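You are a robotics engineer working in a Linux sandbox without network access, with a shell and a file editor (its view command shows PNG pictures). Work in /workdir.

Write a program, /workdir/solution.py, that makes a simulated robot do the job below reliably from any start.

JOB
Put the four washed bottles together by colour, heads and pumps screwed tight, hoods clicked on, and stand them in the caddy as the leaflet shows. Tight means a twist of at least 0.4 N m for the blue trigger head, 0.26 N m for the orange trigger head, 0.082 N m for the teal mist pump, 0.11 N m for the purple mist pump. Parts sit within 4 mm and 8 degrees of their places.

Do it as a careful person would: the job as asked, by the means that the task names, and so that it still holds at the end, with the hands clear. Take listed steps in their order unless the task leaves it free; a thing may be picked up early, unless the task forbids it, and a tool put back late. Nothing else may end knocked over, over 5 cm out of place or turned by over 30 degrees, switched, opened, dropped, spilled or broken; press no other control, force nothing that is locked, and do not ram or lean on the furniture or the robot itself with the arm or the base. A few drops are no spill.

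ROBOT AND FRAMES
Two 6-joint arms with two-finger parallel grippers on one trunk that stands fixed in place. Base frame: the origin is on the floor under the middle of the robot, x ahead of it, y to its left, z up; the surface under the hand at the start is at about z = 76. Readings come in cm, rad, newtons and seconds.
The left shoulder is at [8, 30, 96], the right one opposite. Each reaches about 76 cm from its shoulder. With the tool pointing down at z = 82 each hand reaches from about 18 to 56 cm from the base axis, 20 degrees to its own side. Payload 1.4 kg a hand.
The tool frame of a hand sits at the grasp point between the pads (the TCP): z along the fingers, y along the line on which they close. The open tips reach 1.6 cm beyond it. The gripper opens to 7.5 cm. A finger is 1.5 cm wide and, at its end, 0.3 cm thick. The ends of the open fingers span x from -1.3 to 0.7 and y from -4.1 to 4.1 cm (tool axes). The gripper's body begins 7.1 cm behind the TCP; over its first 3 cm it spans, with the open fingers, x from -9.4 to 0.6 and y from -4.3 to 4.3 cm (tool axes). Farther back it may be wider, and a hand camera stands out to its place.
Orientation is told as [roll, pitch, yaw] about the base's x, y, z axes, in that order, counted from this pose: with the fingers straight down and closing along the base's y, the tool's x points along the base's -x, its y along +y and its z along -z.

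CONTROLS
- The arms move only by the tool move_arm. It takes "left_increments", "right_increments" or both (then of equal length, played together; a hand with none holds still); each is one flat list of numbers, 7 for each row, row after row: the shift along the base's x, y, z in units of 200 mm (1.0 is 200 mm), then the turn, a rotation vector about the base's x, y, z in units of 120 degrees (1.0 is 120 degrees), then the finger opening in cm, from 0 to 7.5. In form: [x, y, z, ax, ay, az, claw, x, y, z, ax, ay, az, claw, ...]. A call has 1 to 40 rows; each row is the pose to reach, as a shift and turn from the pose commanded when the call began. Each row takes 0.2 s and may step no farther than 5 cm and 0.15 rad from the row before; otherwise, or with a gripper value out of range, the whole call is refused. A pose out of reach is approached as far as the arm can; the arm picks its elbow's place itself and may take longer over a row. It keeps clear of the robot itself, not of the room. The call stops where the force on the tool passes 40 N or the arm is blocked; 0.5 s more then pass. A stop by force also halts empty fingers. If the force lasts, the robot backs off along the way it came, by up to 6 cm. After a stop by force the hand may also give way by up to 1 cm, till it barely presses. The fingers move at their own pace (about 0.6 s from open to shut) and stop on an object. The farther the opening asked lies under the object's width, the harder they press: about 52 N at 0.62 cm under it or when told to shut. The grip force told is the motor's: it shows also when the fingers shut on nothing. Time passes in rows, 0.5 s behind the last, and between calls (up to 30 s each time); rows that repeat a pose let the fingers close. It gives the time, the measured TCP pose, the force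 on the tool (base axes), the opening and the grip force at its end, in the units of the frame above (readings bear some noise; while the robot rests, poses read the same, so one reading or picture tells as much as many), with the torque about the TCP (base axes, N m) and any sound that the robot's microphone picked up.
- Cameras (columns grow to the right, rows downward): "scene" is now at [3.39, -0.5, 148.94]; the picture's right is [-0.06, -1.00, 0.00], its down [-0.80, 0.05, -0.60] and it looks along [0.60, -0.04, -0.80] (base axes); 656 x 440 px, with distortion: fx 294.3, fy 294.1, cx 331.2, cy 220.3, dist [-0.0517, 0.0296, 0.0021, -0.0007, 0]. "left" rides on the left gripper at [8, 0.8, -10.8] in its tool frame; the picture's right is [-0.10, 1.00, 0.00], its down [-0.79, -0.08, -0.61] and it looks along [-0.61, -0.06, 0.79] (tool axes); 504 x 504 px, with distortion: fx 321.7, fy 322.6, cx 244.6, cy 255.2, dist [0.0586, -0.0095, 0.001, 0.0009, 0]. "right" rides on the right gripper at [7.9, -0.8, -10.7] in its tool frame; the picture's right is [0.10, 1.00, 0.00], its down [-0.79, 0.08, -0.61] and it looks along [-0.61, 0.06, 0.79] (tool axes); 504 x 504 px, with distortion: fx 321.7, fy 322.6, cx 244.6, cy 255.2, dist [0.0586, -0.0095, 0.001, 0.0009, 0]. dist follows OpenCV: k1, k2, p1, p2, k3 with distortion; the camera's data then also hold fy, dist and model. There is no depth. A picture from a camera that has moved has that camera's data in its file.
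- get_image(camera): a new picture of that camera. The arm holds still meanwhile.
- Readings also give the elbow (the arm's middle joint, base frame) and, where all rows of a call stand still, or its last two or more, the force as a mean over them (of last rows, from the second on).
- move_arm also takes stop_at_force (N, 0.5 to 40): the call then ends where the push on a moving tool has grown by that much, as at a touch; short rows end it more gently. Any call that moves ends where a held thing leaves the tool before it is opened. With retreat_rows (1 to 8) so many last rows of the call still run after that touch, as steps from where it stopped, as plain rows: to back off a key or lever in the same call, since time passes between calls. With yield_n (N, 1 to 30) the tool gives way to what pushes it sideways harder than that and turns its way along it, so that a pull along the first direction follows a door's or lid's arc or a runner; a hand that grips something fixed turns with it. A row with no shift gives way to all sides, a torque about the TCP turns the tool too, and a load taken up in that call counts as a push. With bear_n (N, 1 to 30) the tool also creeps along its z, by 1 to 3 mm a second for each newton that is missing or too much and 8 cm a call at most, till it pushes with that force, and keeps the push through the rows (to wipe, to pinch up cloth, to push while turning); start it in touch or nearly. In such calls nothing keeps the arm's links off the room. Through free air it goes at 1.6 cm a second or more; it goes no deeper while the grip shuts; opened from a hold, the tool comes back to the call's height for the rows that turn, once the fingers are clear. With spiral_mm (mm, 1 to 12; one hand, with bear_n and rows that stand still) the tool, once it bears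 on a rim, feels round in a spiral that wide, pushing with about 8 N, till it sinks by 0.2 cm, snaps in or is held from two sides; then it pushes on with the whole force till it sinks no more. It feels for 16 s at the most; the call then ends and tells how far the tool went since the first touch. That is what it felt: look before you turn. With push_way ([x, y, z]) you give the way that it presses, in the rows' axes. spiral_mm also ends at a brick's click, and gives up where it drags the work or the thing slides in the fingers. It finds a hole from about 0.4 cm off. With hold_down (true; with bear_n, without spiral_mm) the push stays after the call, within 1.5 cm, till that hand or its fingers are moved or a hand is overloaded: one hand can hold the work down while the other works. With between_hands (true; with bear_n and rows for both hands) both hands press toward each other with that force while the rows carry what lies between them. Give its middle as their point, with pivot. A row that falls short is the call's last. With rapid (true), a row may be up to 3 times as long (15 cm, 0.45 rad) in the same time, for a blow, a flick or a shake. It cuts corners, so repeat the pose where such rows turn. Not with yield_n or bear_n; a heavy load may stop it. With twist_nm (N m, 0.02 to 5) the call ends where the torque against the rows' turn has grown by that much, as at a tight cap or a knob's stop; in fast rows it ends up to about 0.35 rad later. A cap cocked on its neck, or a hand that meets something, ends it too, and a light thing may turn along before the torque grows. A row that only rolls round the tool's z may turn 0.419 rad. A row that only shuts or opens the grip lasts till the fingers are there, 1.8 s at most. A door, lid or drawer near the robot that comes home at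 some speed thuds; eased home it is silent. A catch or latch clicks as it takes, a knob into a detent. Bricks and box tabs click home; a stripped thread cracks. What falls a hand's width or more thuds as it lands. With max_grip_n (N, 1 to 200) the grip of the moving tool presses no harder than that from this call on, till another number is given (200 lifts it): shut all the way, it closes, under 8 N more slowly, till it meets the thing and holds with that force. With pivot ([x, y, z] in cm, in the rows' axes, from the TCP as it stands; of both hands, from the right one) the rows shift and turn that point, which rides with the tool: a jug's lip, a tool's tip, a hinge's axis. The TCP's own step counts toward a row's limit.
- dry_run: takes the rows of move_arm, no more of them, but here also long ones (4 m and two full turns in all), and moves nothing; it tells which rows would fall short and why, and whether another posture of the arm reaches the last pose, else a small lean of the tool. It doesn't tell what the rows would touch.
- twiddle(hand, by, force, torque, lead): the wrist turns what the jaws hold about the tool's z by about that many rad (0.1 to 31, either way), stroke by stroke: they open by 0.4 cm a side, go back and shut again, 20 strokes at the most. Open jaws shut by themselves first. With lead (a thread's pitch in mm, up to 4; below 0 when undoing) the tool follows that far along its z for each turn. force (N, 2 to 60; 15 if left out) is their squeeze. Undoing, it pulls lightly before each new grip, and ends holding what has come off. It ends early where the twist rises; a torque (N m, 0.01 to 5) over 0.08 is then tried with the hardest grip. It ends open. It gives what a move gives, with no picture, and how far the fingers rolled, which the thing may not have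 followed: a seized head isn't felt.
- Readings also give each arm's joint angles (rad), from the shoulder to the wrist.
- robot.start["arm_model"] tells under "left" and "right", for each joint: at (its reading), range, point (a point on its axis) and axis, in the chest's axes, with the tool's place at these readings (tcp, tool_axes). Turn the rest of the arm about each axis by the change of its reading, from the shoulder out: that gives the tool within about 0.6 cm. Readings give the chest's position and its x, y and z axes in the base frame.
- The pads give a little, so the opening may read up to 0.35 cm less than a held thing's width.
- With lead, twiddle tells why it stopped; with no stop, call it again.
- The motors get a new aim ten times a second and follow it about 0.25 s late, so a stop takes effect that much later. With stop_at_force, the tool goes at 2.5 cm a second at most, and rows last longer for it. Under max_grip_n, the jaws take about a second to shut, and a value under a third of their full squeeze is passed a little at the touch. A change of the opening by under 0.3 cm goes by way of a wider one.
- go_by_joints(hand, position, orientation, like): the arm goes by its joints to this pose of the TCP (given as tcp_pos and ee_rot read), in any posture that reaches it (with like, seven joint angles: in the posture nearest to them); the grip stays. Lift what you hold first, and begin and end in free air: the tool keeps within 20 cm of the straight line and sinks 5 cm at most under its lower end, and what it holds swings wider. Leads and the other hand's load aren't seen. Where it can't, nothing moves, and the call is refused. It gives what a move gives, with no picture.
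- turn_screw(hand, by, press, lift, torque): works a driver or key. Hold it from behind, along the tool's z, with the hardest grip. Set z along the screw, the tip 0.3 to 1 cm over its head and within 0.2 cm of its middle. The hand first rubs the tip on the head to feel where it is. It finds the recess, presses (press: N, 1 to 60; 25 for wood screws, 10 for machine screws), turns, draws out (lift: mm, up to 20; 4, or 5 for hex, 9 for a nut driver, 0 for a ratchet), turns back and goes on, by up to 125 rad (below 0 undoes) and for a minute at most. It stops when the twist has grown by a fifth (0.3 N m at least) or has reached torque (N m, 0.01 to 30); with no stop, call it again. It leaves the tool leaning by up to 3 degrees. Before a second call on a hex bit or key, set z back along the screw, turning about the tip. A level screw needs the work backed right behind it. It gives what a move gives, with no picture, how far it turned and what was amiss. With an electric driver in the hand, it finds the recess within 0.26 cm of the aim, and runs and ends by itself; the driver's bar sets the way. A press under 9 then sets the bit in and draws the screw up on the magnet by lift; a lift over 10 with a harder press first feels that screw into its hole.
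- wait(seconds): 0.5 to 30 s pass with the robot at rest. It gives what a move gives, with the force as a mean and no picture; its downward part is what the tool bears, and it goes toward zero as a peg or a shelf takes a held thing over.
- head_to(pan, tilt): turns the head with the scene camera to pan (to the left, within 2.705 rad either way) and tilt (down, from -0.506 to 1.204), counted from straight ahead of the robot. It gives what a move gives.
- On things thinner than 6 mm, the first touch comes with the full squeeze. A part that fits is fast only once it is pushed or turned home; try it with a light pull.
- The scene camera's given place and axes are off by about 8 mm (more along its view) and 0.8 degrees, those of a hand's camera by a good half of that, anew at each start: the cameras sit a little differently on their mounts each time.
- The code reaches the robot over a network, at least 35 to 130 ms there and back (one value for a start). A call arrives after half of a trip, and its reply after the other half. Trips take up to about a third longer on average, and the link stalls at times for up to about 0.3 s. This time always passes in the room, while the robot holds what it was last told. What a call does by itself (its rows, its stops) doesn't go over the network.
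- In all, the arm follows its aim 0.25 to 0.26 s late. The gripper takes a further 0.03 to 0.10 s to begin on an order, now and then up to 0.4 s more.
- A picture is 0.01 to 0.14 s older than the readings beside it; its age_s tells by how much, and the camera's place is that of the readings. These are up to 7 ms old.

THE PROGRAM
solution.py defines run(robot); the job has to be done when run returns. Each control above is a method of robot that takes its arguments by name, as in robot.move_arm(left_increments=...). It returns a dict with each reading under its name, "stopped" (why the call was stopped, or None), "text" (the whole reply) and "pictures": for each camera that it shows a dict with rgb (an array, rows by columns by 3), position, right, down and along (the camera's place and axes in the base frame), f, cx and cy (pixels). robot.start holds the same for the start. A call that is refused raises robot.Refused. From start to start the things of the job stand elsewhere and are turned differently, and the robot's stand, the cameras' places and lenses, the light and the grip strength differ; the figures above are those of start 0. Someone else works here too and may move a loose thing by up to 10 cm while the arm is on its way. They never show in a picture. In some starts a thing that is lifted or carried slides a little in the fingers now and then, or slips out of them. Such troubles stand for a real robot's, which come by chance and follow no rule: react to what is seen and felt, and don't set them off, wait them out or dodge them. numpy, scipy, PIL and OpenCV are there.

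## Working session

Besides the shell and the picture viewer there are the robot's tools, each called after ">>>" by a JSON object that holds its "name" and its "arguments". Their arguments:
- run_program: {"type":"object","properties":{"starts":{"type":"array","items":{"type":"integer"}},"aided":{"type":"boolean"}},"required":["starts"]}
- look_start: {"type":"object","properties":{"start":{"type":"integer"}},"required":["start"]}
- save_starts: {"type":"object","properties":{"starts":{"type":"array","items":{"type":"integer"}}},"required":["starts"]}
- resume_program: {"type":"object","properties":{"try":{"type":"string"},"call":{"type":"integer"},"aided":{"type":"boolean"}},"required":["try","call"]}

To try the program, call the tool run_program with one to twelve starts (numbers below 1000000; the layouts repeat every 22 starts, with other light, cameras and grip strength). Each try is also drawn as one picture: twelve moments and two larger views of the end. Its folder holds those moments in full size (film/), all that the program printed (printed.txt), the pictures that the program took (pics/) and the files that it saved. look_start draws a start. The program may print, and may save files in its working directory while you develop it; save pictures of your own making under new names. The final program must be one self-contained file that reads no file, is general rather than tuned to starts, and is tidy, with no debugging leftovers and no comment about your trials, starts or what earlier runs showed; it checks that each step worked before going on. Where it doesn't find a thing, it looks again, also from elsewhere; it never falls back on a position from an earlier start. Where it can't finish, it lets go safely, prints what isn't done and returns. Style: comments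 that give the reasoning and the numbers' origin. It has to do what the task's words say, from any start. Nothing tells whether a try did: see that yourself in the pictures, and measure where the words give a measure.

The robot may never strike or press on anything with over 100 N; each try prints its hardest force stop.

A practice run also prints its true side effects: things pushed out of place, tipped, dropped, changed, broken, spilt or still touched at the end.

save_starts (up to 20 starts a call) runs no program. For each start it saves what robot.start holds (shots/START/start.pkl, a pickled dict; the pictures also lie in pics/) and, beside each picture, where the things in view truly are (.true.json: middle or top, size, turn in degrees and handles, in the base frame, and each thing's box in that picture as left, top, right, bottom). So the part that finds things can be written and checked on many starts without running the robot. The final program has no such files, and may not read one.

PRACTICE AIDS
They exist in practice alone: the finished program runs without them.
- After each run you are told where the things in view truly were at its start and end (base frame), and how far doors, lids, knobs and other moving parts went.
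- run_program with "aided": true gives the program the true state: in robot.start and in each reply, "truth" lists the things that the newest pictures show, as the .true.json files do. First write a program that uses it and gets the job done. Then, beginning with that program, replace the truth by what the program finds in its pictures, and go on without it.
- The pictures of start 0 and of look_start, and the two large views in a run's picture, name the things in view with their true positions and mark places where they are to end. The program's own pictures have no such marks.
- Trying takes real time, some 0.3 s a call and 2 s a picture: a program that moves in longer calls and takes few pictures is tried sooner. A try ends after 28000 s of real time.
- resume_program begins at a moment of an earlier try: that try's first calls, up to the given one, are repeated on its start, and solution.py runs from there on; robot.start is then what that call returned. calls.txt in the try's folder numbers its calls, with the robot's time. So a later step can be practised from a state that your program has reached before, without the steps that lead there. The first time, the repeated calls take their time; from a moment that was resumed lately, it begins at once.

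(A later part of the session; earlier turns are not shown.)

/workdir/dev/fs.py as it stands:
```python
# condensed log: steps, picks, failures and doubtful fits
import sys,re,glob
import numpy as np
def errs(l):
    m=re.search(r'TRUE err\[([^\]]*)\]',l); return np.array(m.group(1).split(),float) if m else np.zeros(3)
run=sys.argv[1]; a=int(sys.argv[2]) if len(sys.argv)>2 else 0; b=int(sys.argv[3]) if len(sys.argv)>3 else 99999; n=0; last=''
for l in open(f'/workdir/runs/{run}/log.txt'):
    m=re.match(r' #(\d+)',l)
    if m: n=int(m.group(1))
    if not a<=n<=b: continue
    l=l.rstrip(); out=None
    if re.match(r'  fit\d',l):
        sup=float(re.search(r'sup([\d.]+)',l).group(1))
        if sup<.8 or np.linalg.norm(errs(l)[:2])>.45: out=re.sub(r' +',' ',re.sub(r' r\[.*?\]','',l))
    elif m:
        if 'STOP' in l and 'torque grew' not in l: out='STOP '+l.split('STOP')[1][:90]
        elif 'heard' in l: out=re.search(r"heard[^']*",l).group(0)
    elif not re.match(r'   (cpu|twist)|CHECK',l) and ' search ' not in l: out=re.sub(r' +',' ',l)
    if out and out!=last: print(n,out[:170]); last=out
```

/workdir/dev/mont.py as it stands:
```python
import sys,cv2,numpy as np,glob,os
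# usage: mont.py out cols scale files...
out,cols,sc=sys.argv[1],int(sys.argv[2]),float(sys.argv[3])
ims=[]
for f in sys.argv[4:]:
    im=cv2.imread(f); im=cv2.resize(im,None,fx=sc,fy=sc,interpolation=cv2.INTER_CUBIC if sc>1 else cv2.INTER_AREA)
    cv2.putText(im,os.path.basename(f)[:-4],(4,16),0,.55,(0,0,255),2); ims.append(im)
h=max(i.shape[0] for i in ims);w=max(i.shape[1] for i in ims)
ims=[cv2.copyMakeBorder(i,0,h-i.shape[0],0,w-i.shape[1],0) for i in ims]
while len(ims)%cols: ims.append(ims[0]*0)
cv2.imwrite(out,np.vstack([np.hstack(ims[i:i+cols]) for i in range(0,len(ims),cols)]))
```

```bash
cd /workdir; python dev/fs.py 024_start42 | grep -v "kit [lr]\|base n" | cut -c1-160
```

```text
21  STEP screw the teal pump on
21  PICK teal body left body m8.1 op+2.2 z5.3 | tilt41 az-16 p[-14.8 22.4 82. ] lw0.50 -> tilt41 az-62 p[-14.5 -23.6 81.9] lw0.31
50  PICK teal pump right collar m19.5 op+1.4 z1.7 | tilt0 az68 p[ -4. -20. 86.1] lw0.19 -> tilt0 az125 p[-14. -24.3 86.4] lw0.55
63  PICK teal body left body m7.5 op+2.2 z3.1 | tilt45 az-51 p[-14.3 -23.8 79.6] lw0.39 -> tilt46 az-58 p[-14.7 -6.4 79.7] lw0.97
110  STEP screw the teal pump on
119  hanging, standing [np.float64(1.0), np.float64(0.5625)]
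119  STEP tighten the teal pump
143  STEP click the teal hood on
155  PICK teal hood right hood m19.1 op+2.2 z2.2 | tilt0 az106 p[-15.6 -13.3 78.9] lw0.75 -> tilt0 az-106 p[-14.1 -21.8 88. ] lw0.38
177 heard: snap
180  STEP stand the teal bottle in the caddy
180  PICK teal bottle right body m10.0 op+2.2 z5.2 | tilt34 az33 p[-14.3 -22.1 81.8] lw0.69 -> tilt34 az52 p[-0.2 2.6 82.6] lw0.42
198  fit39 teal bottle n171 sup0.91 d[ 0.01 0.01 -0.01] -> [-0.13 2.77 81.69] ax[0.01 0.01 1. ] TRUE err[14.11 24.7 2.21] tilt0
200  fit40 teal bottle n262 sup0.89 d[0. 0.05 0.07] -> [-0.12 2.74 81.69] ax[0.01 0.01 1. ] TRUE err[14.11 24.67 2.22] tilt0
207  fit41 teal bottle n108 sup0.94 d[-0.04 -0.09 -0.08] -> [-0.07 2.55 77.43] ax[0.01 0.02 1. ] TRUE err[14.2 24.54 -2.04] tilt0
208  fit42 teal bottle n156 sup0.86 d[0.02 0.01 0.03] -> [ 0.02 2.66 77.46] ax[0. 0. 1.] TRUE err[14.23 24.57 -2.01] tilt0
211  fit43 teal bottle n170 sup0.90 d[-0. 0.01 0.05] -> [-0.07 2.57 77.45] ax[0.02 0.02 1. ] TRUE err[14.21 24.55 -2.02] tilt0
212  fit44 teal bottle n99 sup0.91 d[ 0.11 0.04 -0.03] -> [ 0.11 2.76 77.37] ax[ 0.01 -0.01 1. ] TRUE err[14.34 24.63 -2.1 ] tilt0
212  STEP screw the purple pump on
212  PICK purple body left body m9.8 op+2.2 z5.1 | tilt52 az-96 p[-12.8 14.7 81.8] lw0.50 -> tilt52 az14 p[-12.7 -15.4 81.7] lw0.21
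235  fit48 purple body n161 sup0.78 d[0.13 0.07 0.08] -> [-13.59 -15.74 80.38] ax[0.06 0.01 1. ] TRUE err[ 0.29 0.1 -0.1 ] tilt7
245  PICK purple pump right collar m20.3 op+1.4 z1.7 | tilt0 az-28 p[ -4. -27. 86.3] lw0.21 -> tilt0 az-0 p[-13.3 -15.7 86.4] lw0.38
287  STEP screw the purple pump on
296  hanging, standing [np.float64(1.0), np.float64(0.6041666666666666)]
296  STEP tighten the purple pump
333  STEP click the purple hood on
345  PICK purple hood right hood m18.9 op+1.4 z1.6 | tilt1 az46 p[-10.1 -30.2 78.4] lw0.30 -> tilt0 az-132 p[-14.5 -21.7 87.5] lw0.43
367 heard: snap
368 heard: pop
370  STEP stand the purple bottle in the caddy
370  PICK purple bottle right body m10.3 op+2.2 z5.2 | tilt24 az87 p[-14.6 -21.8 81.9] lw0.54 -> tilt24 az96 p[-0. -2.8 82.6] lw0.26
383  fit78 purple bottle n225 sup0.91 d[0.01 0.01 0.01] -> [-0.29 -2.79 81.53] ax[0.01 0. 1. ] TRUE err[14.24 19.12 2.15] tilt0
385  fit79 purple bottle n341 sup0.84 d[ 0.03 -0.03 0. ] -> [-0.31 -2.81 81.47] ax[ 0.01 -0. 1. ] TRUE err[14.23 19.08 2.1 ] tilt0
391  fit80 purple bottle n204 sup0.94 d[-0.03 0.04 0. ] -> [-0.05 -2.53 77.63] ax[-0. -0.02 1. ] TRUE err[14.44 19.3 -1.75] tilt0
392  fit81 purple bottle n297 sup0.87 d[ 0.01 -0.21 0.02] -> [-0.05 -2.73 77.65] ax[-0. -0.02 1. ] TRUE err[14.45 19.09 -1.73] tilt0
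395  fit82 purple bottle n152 sup0.98 d[-0.04 0.09 0.04] -> [-0.17 -2.6 77.44] ax[ 0.01 -0.03 1. ] TRUE err[14.39 19.18 -1.93] tilt0
396  fit83 purple bottle n116 sup0.83 d[-0.1 -0.06 0.12] -> [-0.23 -2.71 77.52] ax[ 0.01 -0.02 1. ] TRUE err[14.3 19.11 -1.86] tilt0
396  fit84 purple bottle n118 sup0.81 d[-0.08 -0.07 0.11] -> [-0.22 -2.72 77.51] ax[ 0.01 -0.02 1. ] TRUE err[14.31 19.1 -1.86] tilt0
396  STEP screw the blue head on
396  PICK blue body right body m11.1 op+1.9 z4.0 | tilt45 az-30 p[-11.4 5.3 80.7] lw0.43 -> tilt46 az-78 p[-13.3 -28.3 80.6] lw0.65
403  fit87 blue body n337 sup0.61 d[-0.05 0.03 0.09] -> [-11.95 5.6 76.69] ax[ 0. -0.01 1. ] TRUE err[-0.04 -0.03 0.16] tilt0
403  fit88 blue body n339 sup0.61 d[-0.06 0.03 0.08] -> [-11.95 5.6 76.68] ax[ 0. -0.01 1. ] TRUE err[-0.04 -0.03 0.16] tilt0
403  fit89 blue body n339 sup0.62 d[-0.06 0.03 0.08] -> [-11.95 5.61 76.68] ax[ 0. -0.01 1. ] TRUE err[-0.04 -0.03 0.16] tilt0
403  FAILED the blue body is not where it was
410  STEP screw the blue head on
410  PICK blue body right body m11.1 op+1.9 z5.0 | tilt52 az-23 p[-11.6 5.5 81.7] lw0.34 -> tilt53 az-63 p[-13.5 -31.8 81.6] lw0.39
418  fit91 blue body n317 sup0.73 d[-0.07 0.02 0.09] -> [-11.92 5.59 76.69] ax[-0. -0. 1.] TRUE err[-0.03 -0.03 0.16] tilt0
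418  fit92 blue body n318 sup0.72 d[-0.07 0.02 0.09] -> [-11.91 5.59 76.69] ax[-0. -0. 1.] TRUE err[-0.03 -0.03 0.16] tilt0
418  fit93 blue body n318 sup0.71 d[-0.07 0.02 0.09] -> [-11.91 5.59 76.69] ax[-0. -0. 1.] TRUE err[-0.03 -0.03 0.16] tilt0
430  fit94 blue body n439 sup0.53 d[ 0.04 -0.02 -0.06] -> [-11.83 5.64 79.61] ax[-0. -0.01 1. ] TRUE err[-0.05 -0.01 0.08] tilt0
430  fit95 blue body n435 sup0.51 d[ 0.04 -0.04 -0.1 ] -> [-11.86 5.62 79.57] ax[ 0. -0.01 1. ] TRUE err[-0.04 -0.03 0.04] tilt0
430  fit96 blue body n436 sup0.51 d[ 0.04 -0.04 -0.11] -> [-11.86 5.62 79.56] ax[ 0. -0.01 1. ] TRUE err[-0.04 -0.03 0.03] tilt0
432  fit97 blue body n439 sup0.55 d[ 0.02 -0.02 -0.05] -> [-13.71 -31.56 80.48] ax[-0. 0. 1.] TRUE err[-0.01 0.06 0.15] tilt0
432  fit98 blue body n437 sup0.56 d[ 0.02 -0.03 -0.08] -> [-13.69 -31.55 80.45] ax[-0. 0. 1.] TRUE err[-0.01 0.05 0.12] tilt0
432  fit99 blue body n437 sup0.57 d[ 0.02 -0.03 -0.09] -> [-13.7 -31.55 80.44] ax[-0. 0. 1.] TRUE err[-0.01 0.05 0.12] tilt0
440  fit100 blue body n321 sup0.68 d[ 0.05 -0.08 0.06] -> [-13.7 -31.74 76.66] ax[0. 0. 1.] TRUE err[-0.07 -0.03 0.14] tilt0
440  fit101 blue body n321 sup0.70 d[ 0.05 -0.08 0.06] -> [-13.69 -31.74 76.66] ax[0. 0. 1.] TRUE err[-0.07 -0.03 0.14] tilt0
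440  fit102 blue body n321 sup0.70 d[ 0.05 -0.08 0.06] -> [-13.69 -31.74 76.66] ax[0. 0. 1.] TRUE err[-0.07 -0.03 0.14] tilt0
440  PICK blue head right shroud m16.4 op+2.2 z4.1 | tilt39 az1 p[ 6.1 -19.9 90.7] lw0.55 -> tilt39 az8 p[-14. -31.8 91.6] lw0.78
479  STEP screw the blue head on
482  STEP screw the blue head on
482  PICK blue head right shroud m6.0 op+2.2 z4.0 | tilt0 az-161 p[-13.3 -31.5 91.5] lw0.36
501  hanging, standing [np.float64(0.9857142857142858), np.float64(0.2786885245901639)]
501  STEP tighten the blue head
541  STEP stand the blue bottle in the caddy
552  PICK blue bottle left collar m8.0 op+2.2 z10.9 | tilt39 az-49 p[-13.8 -17.8 87.6] lw0.44 -> tilt39 az-87 p[-0. 11. 88.3] lw0.41
572  fit133 blue bottle n393 sup0.84 d[-0.01 -0. -0.01] -> [ 0.07 10.33 81.65] ax[ 0.01 -0.01 1. ] TRUE err[13.51 28.39 2.43] tilt1
572  fit134 blue bottle n394 sup0.81 d[-0.01 -0. -0. ] -> [ 0.07 10.32 81.66] ax[ 0.01 -0.01 1. ] TRUE err[13.51 28.39 2.43] tilt1
577  fit135 blue bottle n287 sup0.86 d[-0.08 -0.07 -0.22] -> [-0.02 10.22 81.44] ax[ 0.01 -0. 1. ] TRUE err[13.42 28.31 2.21] tilt1
582  fit136 blue bottle n353 sup0.76 d[ 0.07 -0.07 0.19] -> [ 0.13 9.99 77.49] ax[-0. 0.01 1. ] TRUE err[13.5 28.16 -1.73] tilt1
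582  fit137 blue bottle n352 sup0.79 d[ 0.07 -0.11 0.19] -> [ 0.13 9.91 77.5 ] ax[-0. 0.02 1. ] TRUE err[13.5 28.1 -1.73] tilt1
583  fit138 blue bottle n390 sup0.79 d[-0. 0.05 0.07] -> [ 0.14 9.92 77.57] ax[-0.01 0.02 1. ] TRUE err[13.5 28.15 -1.66] tilt1
583  fit139 blue bottle n390 sup0.78 d[-0. 0.08 0.07] -> [ 0.13 9.97 77.57] ax[-0.01 0.02 1. ] TRUE err[13.5 28.18 -1.66] tilt1
586  fit140 blue bottle n334 sup0.89 d[0. 0.05 0.13] -> [ 0.12 10.29 77.53] ax[-0. -0.02 1. ] TRUE err[13.5 28.29 -1.7 ] tilt1
587  fit141 blue bottle n237 sup0.87 d[-0.01 -0.02 0.08] -> [ 0.06 10.24 77.48] ax[ 0. -0.01 1. ] TRUE err[13.47 28.26 -1.74] tilt1
587  STEP screw the orange head on
592  PICK orange head right collar m16.1 op+0.9 z-0.3 | tilt42 az77 p[-15.8 -41.3 81.5] lw0.49 -> tilt39 az94 p[-9.9 -2.9 78.9] lw0.73
620  PICK orange body left body m11.6 op+2.2 z4.3 | tilt32 az-77 p[ 5. 23.2 81. ] lw0.36 -> tilt32 az-105 p[-13.5 30.2 80.9] lw0.50
626  fit150 orange body n294 sup0.75 d[-0.05 0.03 0.08] -> [ 4.89 23.22 76.68] ax[ 0.01 -0.01 1. ] TRUE err[-0.03 0.06 0.16] tilt0
626  fit151 orange body n294 sup0.76 d[-0.05 0.04 0.09] -> [ 4.89 23.22 76.69] ax[ 0.01 -0.01 1. ] TRUE err[-0.03 0.06 0.16] tilt0
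626  fit152 orange body n294 sup0.76 d[-0.05 0.04 0.08] -> [ 4.89 23.23 76.68] ax[ 0.01 -0.01 1. ] TRUE err[-0.03 0.06 0.15] tilt0
633  fit153 orange body n416 sup0.61 d[ 0. -0.07 0.05] -> [ 4.88 22.99 79.2 ] ax[0. 0. 1.] TRUE err[-0.09 -0.09 2.68] tilt0
633  fit154 orange body n416 sup0.61 d[-0. -0.07 0.04] -> [ 4.88 22.98 79.19] ax[0.01 0. 1. ] TRUE err[-0.09 -0.09 2.66] tilt0
633  fit155 orange body n418 sup0.61 d[-0. -0.07 0.04] -> [ 4.88 22.98 79.19] ax[0.01 0. 1. ] TRUE err[-0.09 -0.1 2.66] tilt0
635  fit156 orange body n418 sup0.63 d[-0.02 -0.08 -0.01] -> [-13.3 29.74 80.77] ax[-0. 0.02 1. ] TRUE err[-0.01 -0.03 0.25] tilt1
635  fit157 orange body n418 sup0.63 d[-0.02 -0.08 -0.01] -> [-13.29 29.73 80.77] ax[-0. 0.02 1. ] TRUE err[-0.01 -0.04 0.25] tilt1
635  fit158 orange body n418 sup0.64 d[-0.02 -0.09 -0.01] -> [-13.3 29.73 80.77] ax[-0. 0.02 1. ] TRUE err[-0.01 -0.04 0.25] tilt1
644  fit159 orange body n300 sup0.74 d[0.16 0.03 0.12] -> [-13.49 30.08 76.72] ax[ 0.02 -0.01 1. ] TRUE err[0.01 0.03 0.19] tilt0
644  fit160 orange body n300 sup0.75 d[0.16 0.03 0.11] -> [-13.49 30.08 76.71] ax[ 0.02 -0.01 1. ] TRUE err[0.01 0.03 0.18] tilt0
644  fit161 orange body n300 sup0.75 d[0.16 0.03 0.11] -> [-13.49 30.08 76.72] ax[ 0.02 -0.01 1. ] TRUE err[0.01 0.03 0.19] tilt0
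644  PICK orange body left body m11.6 op+2.2 z3.4 | tilt46 az-73 p[-13.4 30. 80.1] lw0.62 -> tilt46 az-89 p[-14. 32.6 80. ] lw0.53
649  fit164 orange body n318 sup0.67 d[-0.03 0.15 0.13] -> [-13.39 30.02 76.73] ax[0.01 0. 1. ] TRUE err[0.05 0.02 0.2 ] tilt0
649  fit165 orange body n315 sup0.72 d[-0.03 0.16 0.13] -> [-13.39 30.02 76.73] ax[0.01 0. 1. ] TRUE err[0.05 0.03 0.2 ] tilt0
649  fit166 orange body n316 sup0.72 d[-0.03 0.16 0.12] -> [-13.39 30.02 76.72] ax[0.01 0. 1. ] TRUE err[0.05 0.03 0.19] tilt0
657  fit167 orange body n468 sup0.59 d[-0.02 0.05 -0.02] -> [-13.42 30.07 79.67] ax[0. 0. 1.] TRUE err[-0. 0.08 0.25] tilt0
657  fit168 orange body n465 sup0.59 d[-0.02 0.05 -0.03] -> [-13.42 30.08 79.67] ax[0. 0. 1.] TRUE err[-0. 0.08 0.25] tilt0
657  fit169 orange body n466 sup0.60 d[-0.02 0.05 -0.03] -> [-13.42 30.08 79.67] ax[0. 0. 1.] TRUE err[-0. 0.09 0.24] tilt0
659  fit170 orange body n457 sup0.60 d[-0.05 0.22 -0.2 ] -> [-13.68 32.37 80.36] ax[-0.01 0.07 1. ] TRUE err[-0.06 0.08 0.32] tilt4
659  fit171 orange body n458 sup0.61 d[-0.05 0.22 -0.21] -> [-13.69 32.36 80.35] ax[-0.01 0.07 1. ] TRUE err[-0.06 0.08 0.31] tilt4
659  fit172 orange body n455 sup0.61 d[-0.05 0.22 -0.21] -> [-13.69 32.36 80.34] ax[-0.01 0.07 1. ] TRUE err[-0.06 0.08 0.3 ] tilt4
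667  fit173 orange body n322 sup0.70 d[ 0.13 -0.26 0.17] -> [-13.86 32.32 76.77] ax[0.01 0. 1. ] TRUE err[-0.03 0.03 0.24] tilt0
667  fit174 orange body n322 sup0.69 d[ 0.14 -0.27 0.14] -> [-13.85 32.32 76.74] ax[ 0.01 -0. 1. ] TRUE err[-0.02 0.02 0.22] tilt0
667  fit175 orange body n322 sup0.69 d[ 0.14 -0.27 0.14] -> [-13.85 32.32 76.74] ax[ 0.01 -0. 1. ] TRUE err[-0.01 0.02 0.21] tilt0
667  PICK orange head left collar m15.8 op+0.6 z1.2 | tilt41 az-101 p[-9.8 -1.5 78.6] lw0.64 -> tilt61 az66 p[-13.9 32.1 88.8] lw0.34
687  fit181 orange body n126 sup0.72 d[ 0.01 0.01 -0. ] -> [-13.86 32.35 76.6 ] ax[ 0.01 -0. 1. ] TRUE err[-0.01 0.04 0.07] tilt0
687  fit182 orange body n127 sup0.72 d[ 0.01 0.02 -0. ] -> [-13.86 32.35 76.6 ] ax[ 0.01 -0. 1. ] TRUE err[-0.01 0.04 0.07] tilt0
687  fit183 orange body n127 sup0.74 d[0.01 0.01 0. ] -> [-13.86 32.35 76.6 ] ax[ 0.01 -0. 1. ] TRUE err[-0.01 0.03 0.08] tilt0
691  fit187 orange body n117 sup0.79 d[-0.02 0.01 -0. ] -> [-13.87 32.33 76.6 ] ax[0.01 0. 1. ] TRUE err[-0.03 0.04 0.07] tilt0
691  fit188 orange body n117 sup0.79 d[-0.02 0.01 -0. ] -> [-13.87 32.33 76.6 ] ax[0.01 0. 1. ] TRUE err[-0.03 0.05 0.07] tilt0
697  FAILED the orange head does not sit on its neck
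698  STEP screw the orange head on
698  PICK orange body right body m2.8 op+1.4 z5.1 | tilt64 az57 p[-14.1 32.1 81.7] lw0.29
729  fit198 orange head n412 sup0.79 d[ 0.08 -0.14 -0.11] -> [-3.24 27.81 83.49] ax[-0.82 -0.57 -0.07] TRUE err[ 24.79 -27.74 -23.32] tilt94
729  fit199 orange head n410 sup0.75 d[ 0.08 -0.15 -0.1 ] -> [-3.25 27.81 83.5 ] ax[-0.81 -0.58 -0.07] TRUE err[ 24.77 -27.72 -23.31] tilt94
729  fit200 orange head n427 sup0.76 d[ 0.07 -0.15 -0.1 ] -> [-3.27 27.81 83.5 ] ax[-0.81 -0.58 -0.07] TRUE err[ 24.76 -27.72 -23.31] tilt94
739  orange head MISSING
739  fit201 orange head n370 sup0.27 d[-0.01 0.27 0.01] -> [-2.94 28.05 79.74] ax[-0.86 -0.51 -0.04] TRUE err[-0.86 2.4 1.3 ] tilt102
739  fit202 orange head n403 sup0.32 d[-0.41 -0.59 -0.25] -> [-3.53 27.47 79.5 ] ax[-0.79 -0.62 -0.05] TRUE err[-1.55 2.05 1.07] tilt102
739  fit203 orange head n412 sup0.33 d[-0.58 -0.55 -0.2 ] -> [-3.75 27.57 79.55] ax[-0.77 -0.64 -0.05] TRUE err[-1.79 2.19 1.1 ] tilt102
739  FAILED the orange head is not where it was
744  STEP screw the orange head on
748  PICK orange body left body m7.1 op+2.2 z4.5 | tilt51 az-66 p[-13.7 -27.2 81. ] lw0.31 -> tilt52 az-50 p[-13.4 34.6 81.1] lw0.56
774  PICK orange head left collar m16.1 op+0.6 z1.1 | tilt40 az25 p[-3.1 25.3 78.7] lw0.99 -> tilt62 az77 p[-12.9 33.6 88.6] lw0.34
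790  FAILED the orange head slipped out of the fingers
791 heard: thud
792 heard: thud, thud
793  orange body MISSING
836  STEP find the orange body
836  FAILED the orange body is nowhere to be seen
842 STOPPED time cap
842 cpu 136.538685008 MB 570
```

```bash
cd /workdir; R=runs/024_start42; grep -n "^ #36[2-9] \|^ #370 " $R/log.txt | cut -c1-260; echo; awk '/^ #686 /,/^ #699 /' $R/log.txt | cut -c1-230; echo; awk '/^ #783 /,/^ #793 /' $R/log.txt | cut -c1-230
```

```text
586: #362 t642.0  r n2 p[40.22, -21.38, 89.84] F[-3.1, -1.0, 0.3] T[-0.01, -0.02, 0.02] o2.08/54.4   
587: #363 t643.0  r n2 p[40.19, -21.38, 89.88] F[1.9, 0.2, 0.2] T[0.02, 0.0, 0.03] o2.08/53.3   
588: #364 t644.4  r n3 p[39.99, -21.42, 88.53] F[0.5, 0.2, 0.5] T[0.02, 0.03, 0.0] o2.08/53.8 {'stop_at_force': 20}  
589: #365 t645.4  r n2 p[40.07, -21.52, 88.16] F[3.5, 0.9, 0.9] T[-0.02, 0.05, 0.06] o2.08/53.7   
590: #366 t646.8  r n4 p[40.11, -21.5, 87.29] F[-0.6, 0.8, 3.4] T[0.02, 0.05, 0.0] o2.08/54.1 {'bear_n': 6, 'push_way': [0, 0, -1]}  
591: #367 t648.2  r n4 p[40.02, -21.62, 87.11] F[-1.9, 0.0, 10.4] T[0.08, 0.0, -0.03] o2.05/54.4 {'bear_n': 12, 'push_way': [0, 0, -1]} ['heard: snap'] 
592: #368 t650.0  r n1 p[40.01, -21.67, 87.34] F[0.3, 0.7, 0.0] T[0.03, 0.0, -0.03] o3.56/0.1 {'max_grip_n': 200} ['heard: pop'] 
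593: #369 t651.6  r n5 p[40.15, -21.37, 91.01] F[-1.2, -0.3, -0.9] T[0.01, -0.05, 0.01] o3.56/0.0   
594: #370 pic right

 #686 t1182.1  l n25 p[40.84, 31.67, 100.07] F[1.2, -1.4, 0.4] T[-0.01, -0.02, 0.04] o3.23/54.1   
 #687 pic left
   kit l n118 sup0.97 [-0.04  0.18  0.03  0.43  0.12  0.16] doubt [0.06 0.09 0.1  0.16 0.25 0.14]
  fit180 orange head n406 sup0.88 d[-0.03 -0.11  0.03] r[ 0.9 -0.  -3.4] -> [-13.6   32.1   98.87] ax[-0.   -0.01  1.  ] TRUE err[ 0.08  0.04 -0.1 ] tilt1
  fit181 orange body n126 sup0.72 d[ 0.01  0.01 -0.  ] r[0.1 0.5 0. ] -> [-13.86  32.35  76.6 ] ax[ 0.01 -0.    1.  ] TRUE err[-0.01  0.04  0.07] tilt0
  fit182 orange body n127 sup0.72 d[ 0.01  0.02 -0.  ] r[0.1 0.5 0. ] -> [-13.86  32.35  76.6 ] ax[ 0.01 -0.    1.  ] TRUE err[-0.01  0.04  0.07] tilt0
  fit183 orange body n127 sup0.74 d[0.01 0.01 0.  ] r[0.1 0.6 0. ] -> [-13.86  32.35  76.6 ] ax[ 0.01 -0.    1.  ] TRUE err[-0.01  0.03  0.08] tilt0
   base n125 sup0.74 [-0.01  0.03 -0.08 -0.    0.    0.  ]
  fit184 orange head n406 sup0.87 d[-0.03 -0.   -0.01] r[-0.1 -0.1 -0.2] -> [-13.63  32.09  98.86] ax[-0. -0.  1.] TRUE err[ 0.05  0.03 -0.11] tilt1
 #688 t1184.0  l n3 p[40.73, 31.84, 99.39] F[-1.4, 2.0, -0.4] T[-0.02, -0.04, -0.02] o3.23/54.5   
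 #689 t1185.0  l n2 p[40.77, 31.83, 99.21] F[-0.3, -0.7, 1.0] T[0.01, -0.01, -0.01] o3.23/54.1   
 #690 t1186.7  l n4 p[40.81, 31.92, 96.71] F[-0.3, -1.2, 1.2] T[0.02, 0.02, -0.01] o3.23/54.1 {'stop_at_force': 20}  
 #691 pic left
   kit l n117 sup0.92 [-0.05  0.02 -0.06  0.21  0.33 -0.05] doubt [0.06 0.05 0.07 0.12 0.21 0.1 ]
  fit185 orange head n399 sup0.85 d[ 0.03 -0.    0.02] r[-0.1 -0.  -0.1] -> [-13.62  32.36  95.64] ax[ 0. -0.  1.] TRUE err[ 0.03 -0.05 -0.02] tilt1
  fit186 orange head n399 sup0.85 d[ 0.03 -0.    0.03] r[-0.1 -0.1 -0.1] -> [-13.62  32.36  95.65] ax[ 0. -0.  1.] TRUE err[ 0.03 -0.05 -0.02] tilt1
  fit187 orange body n117 sup0.79 d[-0.02  0.01 -0.  ] r[-0.1  0.4  0. ] -> [-13.87  32.33  76.6 ] ax[0.01 0.   1.  ] TRUE err[-0.03  0.04  0.07] tilt0
  fit188 orange body n117 sup0.79 d[-0.02  0.01 -0.  ] r[-0.1  0.4  0. ] -> [-13.87  32.33  76.6 ] ax[0.01 0.   1.  ] TRUE err[-0.03  0.05  0.07] tilt0
   base n119 sup0.77 [-0.01  0.01 -0.05 -0.    0.    0.  ]
  fit189 orange head n398 sup0.85 d[-0.   -0.01  0.02] r[-0.  -0.1 -0. ] -> [-13.62  32.35  95.67] ax[ 0. -0.  1.] TRUE err[ 0.04 -0.06 -0.  ] tilt1
 #692 t1188.2  l n2 p[40.63, 31.93, 96.31] F[0.5, -0.7, 0.6] T[0.06, -0.02, -0.01] o3.23/54.7   
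 #693 t1191.4  l n7 p[40.58, 31.98, 89.82] F[-0.5, -0.2, 1.8] T[0.02, 0.0, 0.03] o3.23/53.5 {'stop_at_force': 20}  
 #694 pic left
   kit l n101 sup0.98 [-0.05  0.02  0.04  0.16  0.15 -0.01] doubt [0.07 0.05 0.07 0.12 0.21 0.07]
  fit190 orange head n392 sup0.86 d[ 0.01 -0.01  0.  ] r[ 0.  -0.1 -0. ] -> [-13.84  32.48  88.73] ax[0.01 0.01 1.  ] TRUE err[ 0.    0.07 -0.13] tilt1
  fit191 orange head n391 sup0.86 d[ 0.01 -0.01  0.  ] r[ 0.  -0.1 -0. ] -> [-13.84  32.48  88.73] ax[0.01 0.01 1.  ] TRUE err[ 0.    0.07 -0.14] tilt1
  fit192 orange body n51 sup0.96 d[-0.02  0.12  0.02] r[-1.1  0.5 -0. ] -> [-13.89  32.35  76.62] ax[0.01 0.02 1.  ] TRUE err[-0.05  0.16  0.1 ] tilt0
   base n52 sup0.94 [ 0.04  0.    0.02 -0.    0.   -0.  ]
 #695 t1192.7  l n2 p[40.65, 32.03, 89.78] F[2.1, -0.4, -0.9] T[0.01, 0.01, 0.02] o3.23/53.7   
 #696 t1193.8  l n2 p[40.78, 32.25, 89.33] F[-1.8, 0.1, 6.1] T[-0.09, 0.04, 0.01] o3.23/53.8 {'stop_at_force': 20}  
 #697 t1195.2  l n4 p[40.82, 32.3, 89.35] F[-0.2, -0.2, 5.0] T[-0.07, 0.09, 0.0] o3.23/54.1 {'bear_n': 4, 'push_way': [0, 0, -1]}  
   FAILED the orange head does not sit on its neck
CHECKPOINT f2 call 697
 #698 t1200.1  l n10 p[40.63, 31.64, 99.19] F[1.0, -0.6, 0.0] T[0.01, -0.03, -0.01] o3.23/54.0 {'stop_at_force': 25}  
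   STEP screw the orange head on
   cpu 104
CHECKPOINT s18 call 698
   PICK orange body right body m2.8 op+1.4 z5.1 | tilt64 az57 p[-14.1  32.1  81.7] lw0.29
 #699 t1210.6  l n35 p[26.44, 54.39, 106.75] F[-0.6, 0.1, -2.9] T[0.07, 0.0, -0.02] o3.23/54.4   

 #783 t1352.8  l n2 p[51.63, 25.34, 78.86] F[1.4, -1.4, -0.2] T[0.01, 0.04, 0.02] o3.89/0.0   
 #784 t1353.8  l n2 p[51.6, 25.39, 78.78] F[2.8, -1.0, -0.3] T[-0.02, -0.01, 0.05] o3.89/0.0   
 #785 t1354.8  l n2 p[51.6, 25.23, 78.8] F[-0.7, 0.8, 0.8] T[0.01, -0.02, 0.03] o3.89/0.0   
 #786 t1355.8  l n2 p[51.59, 25.26, 78.83] F[-0.3, 0.0, 0.5] T[-0.01, -0.01, -0.01] o3.89/0.1   
 #787 t1356.8  l n1 p[51.62, 25.24, 78.85] F[-1.3, 0.4, 0.8] T[0.0, 0.0, 0.01] o3.27/53.7 {'max_grip_n': 200}  
 #788 t1358.6  l n4 p[51.6, 25.33, 81.73] F[1.5, -0.4, -2.4] T[-0.02, -0.06, 0.03] o3.27/54.1 {'stop_at_force': 25}  
 #789 pic left
   kit l n83 sup0.77 [ 0.03 -0.06  0.02  0.08 -0.08 -0.06] doubt [0.1  0.09 0.12 0.11 0.22 0.16]
  fit214 orange head n424 sup0.81 d[-0.06 -0.08  0.07] r[-0.4  1.   0.4] -> [-2.1  25.89 81.44] ax[-0.84 -0.51 -0.2 ] TRUE err[0.08 0.05 2.83] tilt102
  fit215 orange head n425 sup0.82 d[-0.07 -0.08  0.07] r[-0.4  1.1  0.4] -> [-2.1  25.89 81.44] ax[-0.84 -0.51 -0.2 ] TRUE err[0.07 0.05 2.83] tilt102
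 #790 t1366.8  l n36 p[41.72, 33.4, 99.77] F[0.5, -0.8, 1.3] T[-0.02, 0.03, -0.01] o0.23/53.9   
   FAILED the orange head slipped out of the fingers
CHECKPOINT f4 call 790
 #791 t1367.9  l n1 p[41.76, 33.47, 99.69] F[-0.1, 0.0, -0.9] T[0.01, -0.01, 0.01] o3.93/0.1 {'max_grip_n': 200} ['heard: thud'] 
 #792 t1373.7  l n26 p[25.63, 54.73, 107.64] F[-0.5, -0.7, -2.7] T[0.05, 0.0, 0.0] o3.93/0.0  ['heard: thud, thud'] 
 #793 pic scene
```

```bash
cd /workdir; R=runs/024_start42; python dev/mont.py v/a.png 3 1 $R/fits/087.jpg $R/fits/094.jpg $R/fits/153.jpg; ls $R | head -50
```

```text
calls.txt
cp_f1.pkl
cp_f2.pkl
cp_f3.pkl
cp_f4.pkl
cp_f5.pkl
cp_s1.pkl
cp_s10.pkl
cp_s11.pkl
cp_s12.pkl
cp_s13.pkl
cp_s14.pkl
cp_s15.pkl
cp_s16.pkl
cp_s17.pkl
cp_s18.pkl
cp_s19.pkl
cp_s2.pkl
cp_s20.pkl
cp_s3.pkl
cp_s4.pkl
cp_s5.pkl
cp_s6.pkl
cp_s7.pkl
cp_s8.pkl
cp_s9.pkl
film
film.png
fits
log.txt
pics
printed.txt
solution.py
```

View /workdir/v/a.png

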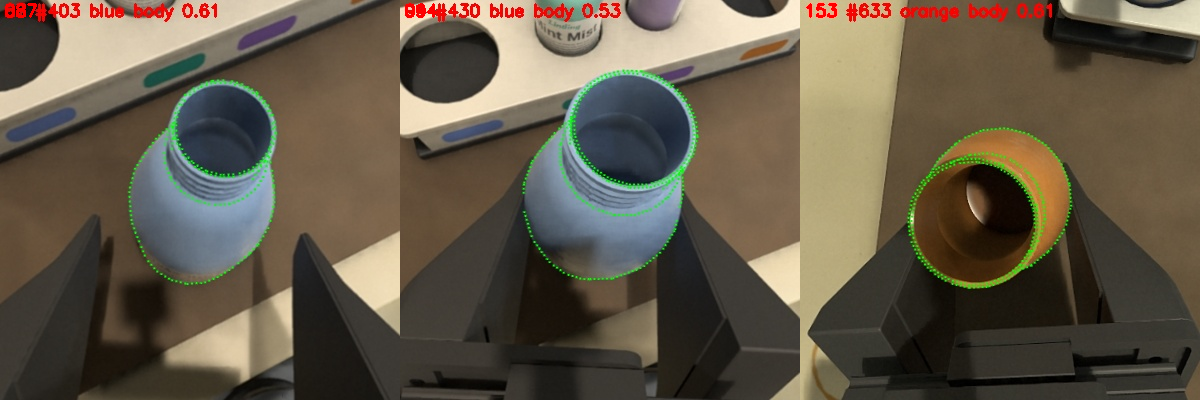

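```bash
cd /workdir; R=runs/024_start42; ls $R/film; cat $R/printed.txt; tail -3 $R/calls.txt; grep -n "^79[0-2]\|^78[7-9]" $R/calls.txt | cut -c1-300; python dev/mont.py v/a.png 3 1 $R/fits/213.jpg $R/fits/215.jpg $R/fits/191.jpg
```

```text
00_0s.png
01_60s.png
02_97s.png
03_176s.png
04_256s.png
05_401s.png
06_559s.png
07_804s.png
08_938s.png
09_1163s.png
10_1353s.png
11_1502s.png
the blue body is not where it was; trying again
the orange head does not sit on its neck; trying again
the orange head is not where it was; trying again
the orange head slipped out of the fingers; trying again
the orange body is nowhere to be seen; trying again
dev stop: time cap
841 1496.7 s move_arm
842 1496.8 s get_image
843 1502.4 s move_arm
787:787 1356.8 s move_arm
788:788 1358.6 s move_arm
789:789 1358.7 s get_image
790:790 1366.8 s move_arm
791:791 1367.9 s move_arm
792:792 1373.7 s move_arm
```

View /workdir/v/a.png

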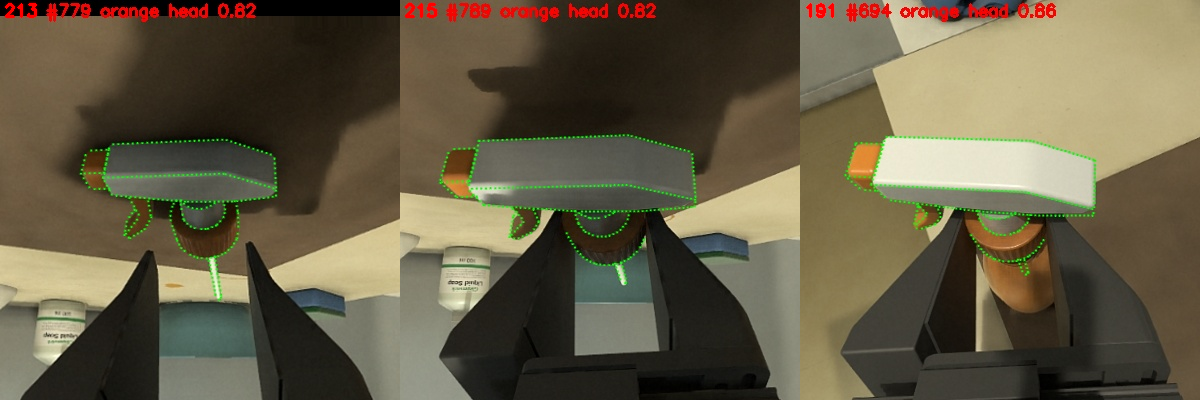

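```bash
cd /workdir; free -m | head -3; R=runs/024_start26; awk '/^ #349 /,/^ #355 /' $R/log.txt | cut -c1-220 | grep -v "kit [lr]"; echo ---31; R=runs/024_start31; grep -B3 -A2 "STOP " $R/log.txt | grep -v "twist\|torque grew" | grep -B3 -A2 "STOP " | cut -c1-250 | head -30; for r in 31 35 42; do echo; echo $r; grep "twist \|STEP tighten" runs/024_start$r/log.txt | sed 's/   twist //; s/ done /@/; s/   STEP tighten the/\n/' | tr '\n' ' ' | cut -c1-900; done
```

```text
               total        used        free      shared  buff/cache   available
Mem:            3984         300        3723          13         171        3684
Swap:              0           0           0
 #349 pic right
  fit73 purple pump n128 sup0.92 d[-0.01  0.04  0.08] r[-1.7 -0.6 -0. ] -> [-14.07 -17.04  84.74] ax[-0.01  0.03  1.  ] TRUE err[-0.05  0.01  0.04] tilt2
 #350 t600.5  r n25 p[34.99, -21.69, 86.29] F[0.4, 2.7, 11.9] T[0.23, 0.03, -0.04] o2.3/49.9   
 #351 t601.6  r n2 p[34.97, -21.94, 86.31] F[-2.4, 2.0, 10.9] T[0.29, 0.19, -0.02] o2.3/50.0   
 #352 t603.0  r n4 p[35.04, -21.96, 86.33] F[-3.2, 2.1, 6.4] T[0.25, 0.21, -0.01] o2.3/50.4 {'bear_n': 5, 'push_way': [0, 0, -1]}  
 #353 t608.7  r n25 p[35.55, -22.06, 85.81] F[1.5, 0.2, 14.2] T[-0.09, -0.02, 0.03] o2.3/50.0 {'bear_n': 10, 'push_way': [0, 0, -1]}  
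   FAILED the robot refused a move: row 1 steps farther than a row can; nothing moved
CHECKPOINT f4 call 354
   STEP screw the purple pump on
   cpu 69
CHECKPOINT s8 call 354
 #355 pic right
---31
 #331 t574.0  r n2 p[31.02, -15.94, 78.81] F[-5.3, 5.0, 17.3] T[2.0, 0.03, 0.51] o3.59/0.0   
 #332 t575.0  r n2 p[31.07, -15.96, 78.91] F[-8.4, 6.9, 18.3] T[2.2, 0.02, 0.7] o3.55/0.1   
 #333 t576.0  r n2 p[31.0, -16.06, 78.89] F[-8.3, 6.7, 22.6] T[2.56, 0.05, 0.79] o3.55/0.1   
 #334 t576.8  r n1 p[30.76, -15.87, 79.09] F[0.4, 5.9, 6.5] T[0.85, 0.15, 0.11] o2.11/51.7 {'max_grip_n': 200} ['stops so far: 1, the hardest at 40 N', 'stopped in row 1 (right hand): the force on the tool passed its limit at 40 N (the readings are f
 #335 t578.6  r n4 p[30.85, -16.08, 81.61] F[-0.2, 0.4, -1.1] T[0.04, -0.01, -0.02] o2.11/52.5 {'stop_at_force': 25} ['stops so far: 1, the hardest at 40 N'] 
 #336 pic right

31
  teal pump 0.03@2.39 0.16@2.37 -0.01@0.04 0.27@0.08 0.43@0.12 0.60@0.16   purple pump   purple pump 0.06@2.40 -0.02@2.31 -0.09@0.04 0.14@0.08 0.56@0.12 0.47@0.18   blue head 0.10@2.38 0.14@2.38 -0.12@1.36 0.19@1.40 0.32@1.44 0.38@1.48 0.45@1.52 0.50@1.57 0.58@1.62 0.62@1.66 0.68@1.71 0.67@1.75 0.74@1.80 0.88@1.84 0.86@1.89   orange head 0.07@2.39 0.05@2.39 -0.15@1.24 0.25@1.28 0.32@1.33 0.39@1.37 0.42@1.42 0.45@1.46 0.44@1.51 0.53@1.56 0.67@1.60 0.77@1.65 

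35
  teal pump 0.01@2.39 0.01@2.25 0.37@2.29 0.59@2.33   purple pump 0.06@2.39 0.01@2.36 -0.01@0.04 0.33@0.08 0.57@0.12 0.67@0.16   blue head 0.10@2.38 0.08@2.38 -0.14@1.18 0.19@1.22 0.32@1.26 0.35@1.31 0.48@1.35 0.55@1.40 0.61@1.44 0.58@1.48 0.70@1.53 0.70@1.58 0.74@1.62 0.83@1.66 0.81@1.73   orange head 0.10@2.38 0.08@2.39 -0.05@1.62 0.21@1.66 0.31@1.71 0.32@1.75 0.39@1.79 0.37@1.84 0.43@1.89 0.42@1.94 0.61@1.98 0.67@2.02 

42
  teal pump 0.03@2.38 -0.03@2.16 0.27@2.20 0.41@2.24 0.54@2.29   purple pump 0.07@2.39 -0.06@2.33 -0.09@0.04 0.25@0.08 0.27@0.12 0.35@0.17 0.27@0.21 0.35@0.26 0.42@0.31 0.50@0.35   blue head 0.08@2.38 0.04@2.38 -0.13@1.35 0.12@1.39 0.27@1.43 0.34@1.48 0.41@1.52 0.43@1.56 0.57@1.61 0.63@1.65 0.72@1.70 0.68@1.75 0.73@1.79 0.84@1.83 1.01@1.88 
```

```bash
cd /workdir; for r in 31 35; do echo == $r; python dev/fs.py 024_start$r | grep -v "kit [lr]\|base n\| fit[0-9]" | cut -c1-150; done
```

```text
== 31
17  STEP screw the teal pump on
17  PICK teal pump right collar m19.9 op+1.4 z1.6 | tilt0 az149 p[ -3.9 -20. 86.1] lw0.60 -> tilt0 az43 p[-12.5 14.9 86.5] lw0.37
50  STEP screw the teal pump on
59  hanging, standing [np.float64(1.0), np.float64(0.6176470588235294)]
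59  STEP tighten the teal pump
92  STEP click the teal hood on
104  PICK teal hood right hood m19.0 op+2.2 z2.1 | tilt1 az14 p[-15. -21.9 78.9] lw0.64 -> tilt0 az-65 p[-12. -15. 87.9] lw0.64
127 heard: snap
130  STEP stand the teal bottle in the caddy
130  PICK teal bottle right body m11.5 op+2.2 z5.1 | tilt44 az-67 p[-12.1 -15.1 81.8] lw0.63 -> tilt44 az-41 p[-0. 2.8 82.5] lw0.43
158  STEP screw the purple pump on
158  PICK purple body right body m10.7 op+2.2 z4.6 | tilt9 az130 p[-14.2 27.9 81.3] lw0.39 -> tilt8 az46 p[-12.9 -4.2 81.2] lw0.82
186  PICK purple pump right collar m20.9 op+2.2 z1.9 | tilt0 az173 p[ -3.8 -27.3 86.3] lw0.34 -> tilt0 az-81 p[-12.7 -4. 86.7] lw0.66
217  STEP screw the purple pump on
225  hanging, standing [np.float64(1.0), np.float64(0.4827586206896552)]
225  STEP tighten the purple pump
231  FAILED the left hand does not see the purple bottle
231  STEP tighten the purple pump
260  STEP click the purple hood on
273  PICK purple hood right hood m18.8 op+1.4 z1.3 | tilt1 az-107 p[-19.5 -25.9 78.1] lw0.65 -> tilt1 az176 p[-12.6 -30. 78.4] lw0.94
293  PICK purple hood right hood m18.3 op+0.9 z1.0 | tilt24 az112 p[-12.6 -30.3 78.6] lw0.49 -> tilt24 az102 p[-12.9 -2.2 78.6] lw0.57
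320  PICK purple hood right hood m20.8 op+1.4 z1.9 | tilt40 az-78 p[-13.2 -1.2 78.5] lw0.55 -> tilt49 az96 p[-13.2 5.4 78.5] lw0.61
334 STOP  stopped in row 1 (right hand): the force on the tool passed its limit at 40 N (the readin
347  PICK purple hood right hood m19.2 op+2.2 z2.5 | tilt1 az96 p[-13.3 6.2 79.1] lw0.86 -> tilt0 az-72 p[-13.5 -20. 88.3] lw0.62
367 heard: snap
370  STEP stand the purple bottle in the caddy
370  PICK purple bottle right body m11.2 op+2.2 z4.9 | tilt27 az70 p[-13.5 -20.1 81.6] lw0.72 -> tilt27 az110 p[ 0. -2.9 82.3] lw0.56
398  STEP screw the blue head on
403  PICK blue body left body m16.6 op+1.4 z3.6 | tilt44 az-11 p[21.5 17. 79.5] lw0.29 -> tilt42 az-115 p[-11. 14.3 79.8] lw0.68
428  blue body MISSING
428  FAILED the blue body is not where it was
434  STEP screw the blue head on
440  PICK blue body right body m10.8 op+1.9 z5.6 | tilt32 az84 p[-10.9 12.2 79.7] lw0.94 -> tilt56 az-70 p[-13.7 -8.8 82.2] lw0.56
464  PICK blue head right shroud m19.2 op+2.2 z4.3 | tilt21 az1 p[ 6.5 -20. 91. ] lw0.64 -> tilt20 az-24 p[-13.5 -8.8 91.9] lw0.73
494  STEP screw the blue head on
497  STEP screw the blue head on
497  PICK blue head right shroud m6.5 op+2.2 z4.0 | tilt0 az123 p[-13.2 -8.8 91.6] lw0.48
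520  hanging, standing [np.float64(1.0), np.float64(0.27710843373493976)]
520  STEP tighten the blue head
557  STEP stand the blue bottle in the caddy
568  PICK blue bottle right collar m10.9 op+2.2 z11.2 | tilt11 az119 p[-12.6 -7.9 88. ] lw0.32 -> tilt10 az77 p[-0. 10.1 88.6] lw0.42
596  STEP screw the orange head on
601  PICK orange head right tube m15.1 op+2.2 z-5.8 | tilt20 az2 p[ -1.1 -35.5 79.1] lw0.82 -> tilt21 az117 p[-13. -1.6 79.6] lw0.90
623  PICK orange body left body m11.6 op+2.2 z5.1 | tilt47 az-114 p[-0.3 25.6 81.9] lw0.55 -> tilt47 az-128 p[-13.1 28.9 81.7] lw0.60
646  PICK orange head left collar m16.7 op+0.6 z1.2 | tilt38 az-95 p[-11.2 5.3 78.7] lw0.89 -> tilt64 az-101 p[-12.9 29.6 88.8] lw0.33
676  STEP screw the orange head on
679  STEP screw the orange head on
679  PICK orange head left shroud m6.5 op+2.2 z4.6 | tilt1 az-112 p[-13. 29.1 92.3] lw0.49
699  hanging, standing [np.float64(0.9846153846153847), np.float64(0.6071428571428571)]
699  STEP tighten the orange head
738  STEP stand the orange bottle in the caddy
749  PICK orange bottle right collar m10.6 op+2.2 z11.3 | tilt18 az104 p[-8.5 24.1 88. ] lw0.39 -> tilt18 az75 p[ -0.1 -10.4 88.7] lw0.61
782 cpu 121.35010862099999 MB 619
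== 35
17  STEP screw the teal pump on
17  PICK teal pump right collar m20.8 op+1.4 z1.8 | tilt0 az160 p[ -4. -20. 86.3] lw0.33 -> tilt0 az-79 p[-16.2 -5.5 86.5] lw0.34
50  STEP screw the teal pump on
58  hanging, standing [np.float64(1.0), np.float64(0.6268656716417911)]
58  STEP tighten the teal pump
83  STEP click the teal hood on
94  PICK teal hood right hood m19.1 op+1.4 z2.1 | tilt1 az67 p[-19.1 -14.7 78.2] lw0.29 -> tilt0 az-118 p[-11.4 -10. 87.9] lw0.49
119 heard: snap
122  STEP stand the teal bottle in the caddy
122  PICK teal bottle right body m11.0 op+2.2 z4.8 | tilt38 az-59 p[-11.3 -10.4 81.4] lw0.60 -> tilt38 az108 p[-0.1 3. 82.2] lw0.36
151  STEP screw the purple pump on
151  PICK purple body left body m11.2 op+2.2 z5.0 | tilt43 az-82 p[11.3 13.1 81.7] lw0.30 -> tilt44 az29 p[-12.3 -5.5 81.6] lw0.55
178  PICK purple pump right collar m21.0 op+2.2 z1.7 | tilt0 az86 p[ -4.1 -27.1 86.3] lw0.34 -> tilt0 az-142 p[-12.2 -5.5 86.5] lw0.40
207  STEP screw the purple pump on
214  hanging, standing [np.float64(1.0), np.float64(0.4603174603174603)]
214  STEP tighten the purple pump
242  STEP click the purple hood on
252  PICK purple hood right hood m19.0 op+1.4 z1.9 | tilt1 az60 p[-11.2 -29.4 78.6] lw0.43 -> tilt0 az-41 p[-14.2 -21.5 87.7] lw0.63
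257  purple hood MISSING
257  FAILED the purple hood is not where it was
262  STEP click the purple hood on
262  PICK purple hood right hood m19.1 op+2.2 z2.4 | tilt1 az5 p[ -3.3 -32.5 79. ] lw0.80 -> tilt0 az-41 p[-14.2 -21.5 88.2] lw0.60
283 heard: snap
286  STEP stand the purple bottle in the caddy
286  PICK purple bottle right body m10.9 op+2.2 z5.9 | tilt13 az-175 p[-14.2 -21.5 82.5] lw0.54 -> tilt13 az109 p[ 0. -2.8 83.3] lw0.38
314  STEP screw the blue head on
314  PICK blue body left body m5.9 op+1.4 z4.1 | tilt55 az78 p[-10.3 36.3 81.1] lw0.46 -> tilt55 az-72 p[-13.7 -32. 80.7] lw0.25
345  PICK blue head right shroud m18.7 op+2.2 z4.3 | tilt29 az1 p[ 6.2 -20.1 91. ] lw0.59 -> tilt29 az52 p[-13.7 -32.8 91.8] lw0.74
379  STEP screw the blue head on
382  STEP screw the blue head on
382  PICK blue head right shroud m6.5 op+2.2 z4.1 | tilt0 az166 p[-13.3 -32.7 91.9] lw0.47
403  hanging, standing [np.float64(1.0), np.float64(0.36619718309859156)]
403  STEP tighten the blue head
440  STEP stand the blue bottle in the caddy
454  PICK blue bottle left collar m9.3 op+2.2 z11.7 | tilt25 az-60 p[-13.6 -15.7 88.4] lw0.30 -> tilt25 az-88 p[-0. 10.2 89.1] lw0.49
482  STEP screw the orange head on
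487  PICK orange body right body m9.7 op+2.2 z2.9 | tilt43 az-11 p[-10.1 16.9 79.7] lw0.23 -> tilt44 az63 p[-13.7 -28.9 79.5] lw0.53
513  PICK orange head right collar m16.9 op+0.9 z0.9 | tilt47 az-48 p[ 5.4 -51.4 78.6] lw0.90 -> tilt66 az-61 p[-13.7 -28.1 88.4] lw0.29
544  STEP screw the orange head on
547  STEP screw the orange head on
547  PICK orange head right shroud m6.5 op+2.2 z4.1 | tilt0 az121 p[-13.3 -28.6 91.7] lw0.46
564  hanging, standing [np.float64(0.9846153846153847), np.float64(0.40425531914893614)]
564  STEP tighten the orange head
603  STEP stand the orange bottle in the caddy
614  PICK orange bottle right shroud m11.2 op+2.2 z15.0 | tilt51 az75 p[-13.2 -22. 91.7] lw0.50 -> tilt52 az90 p[ 0. -9.8 92.4] lw0.33
647 cpu 98.319231433 MB 841
```

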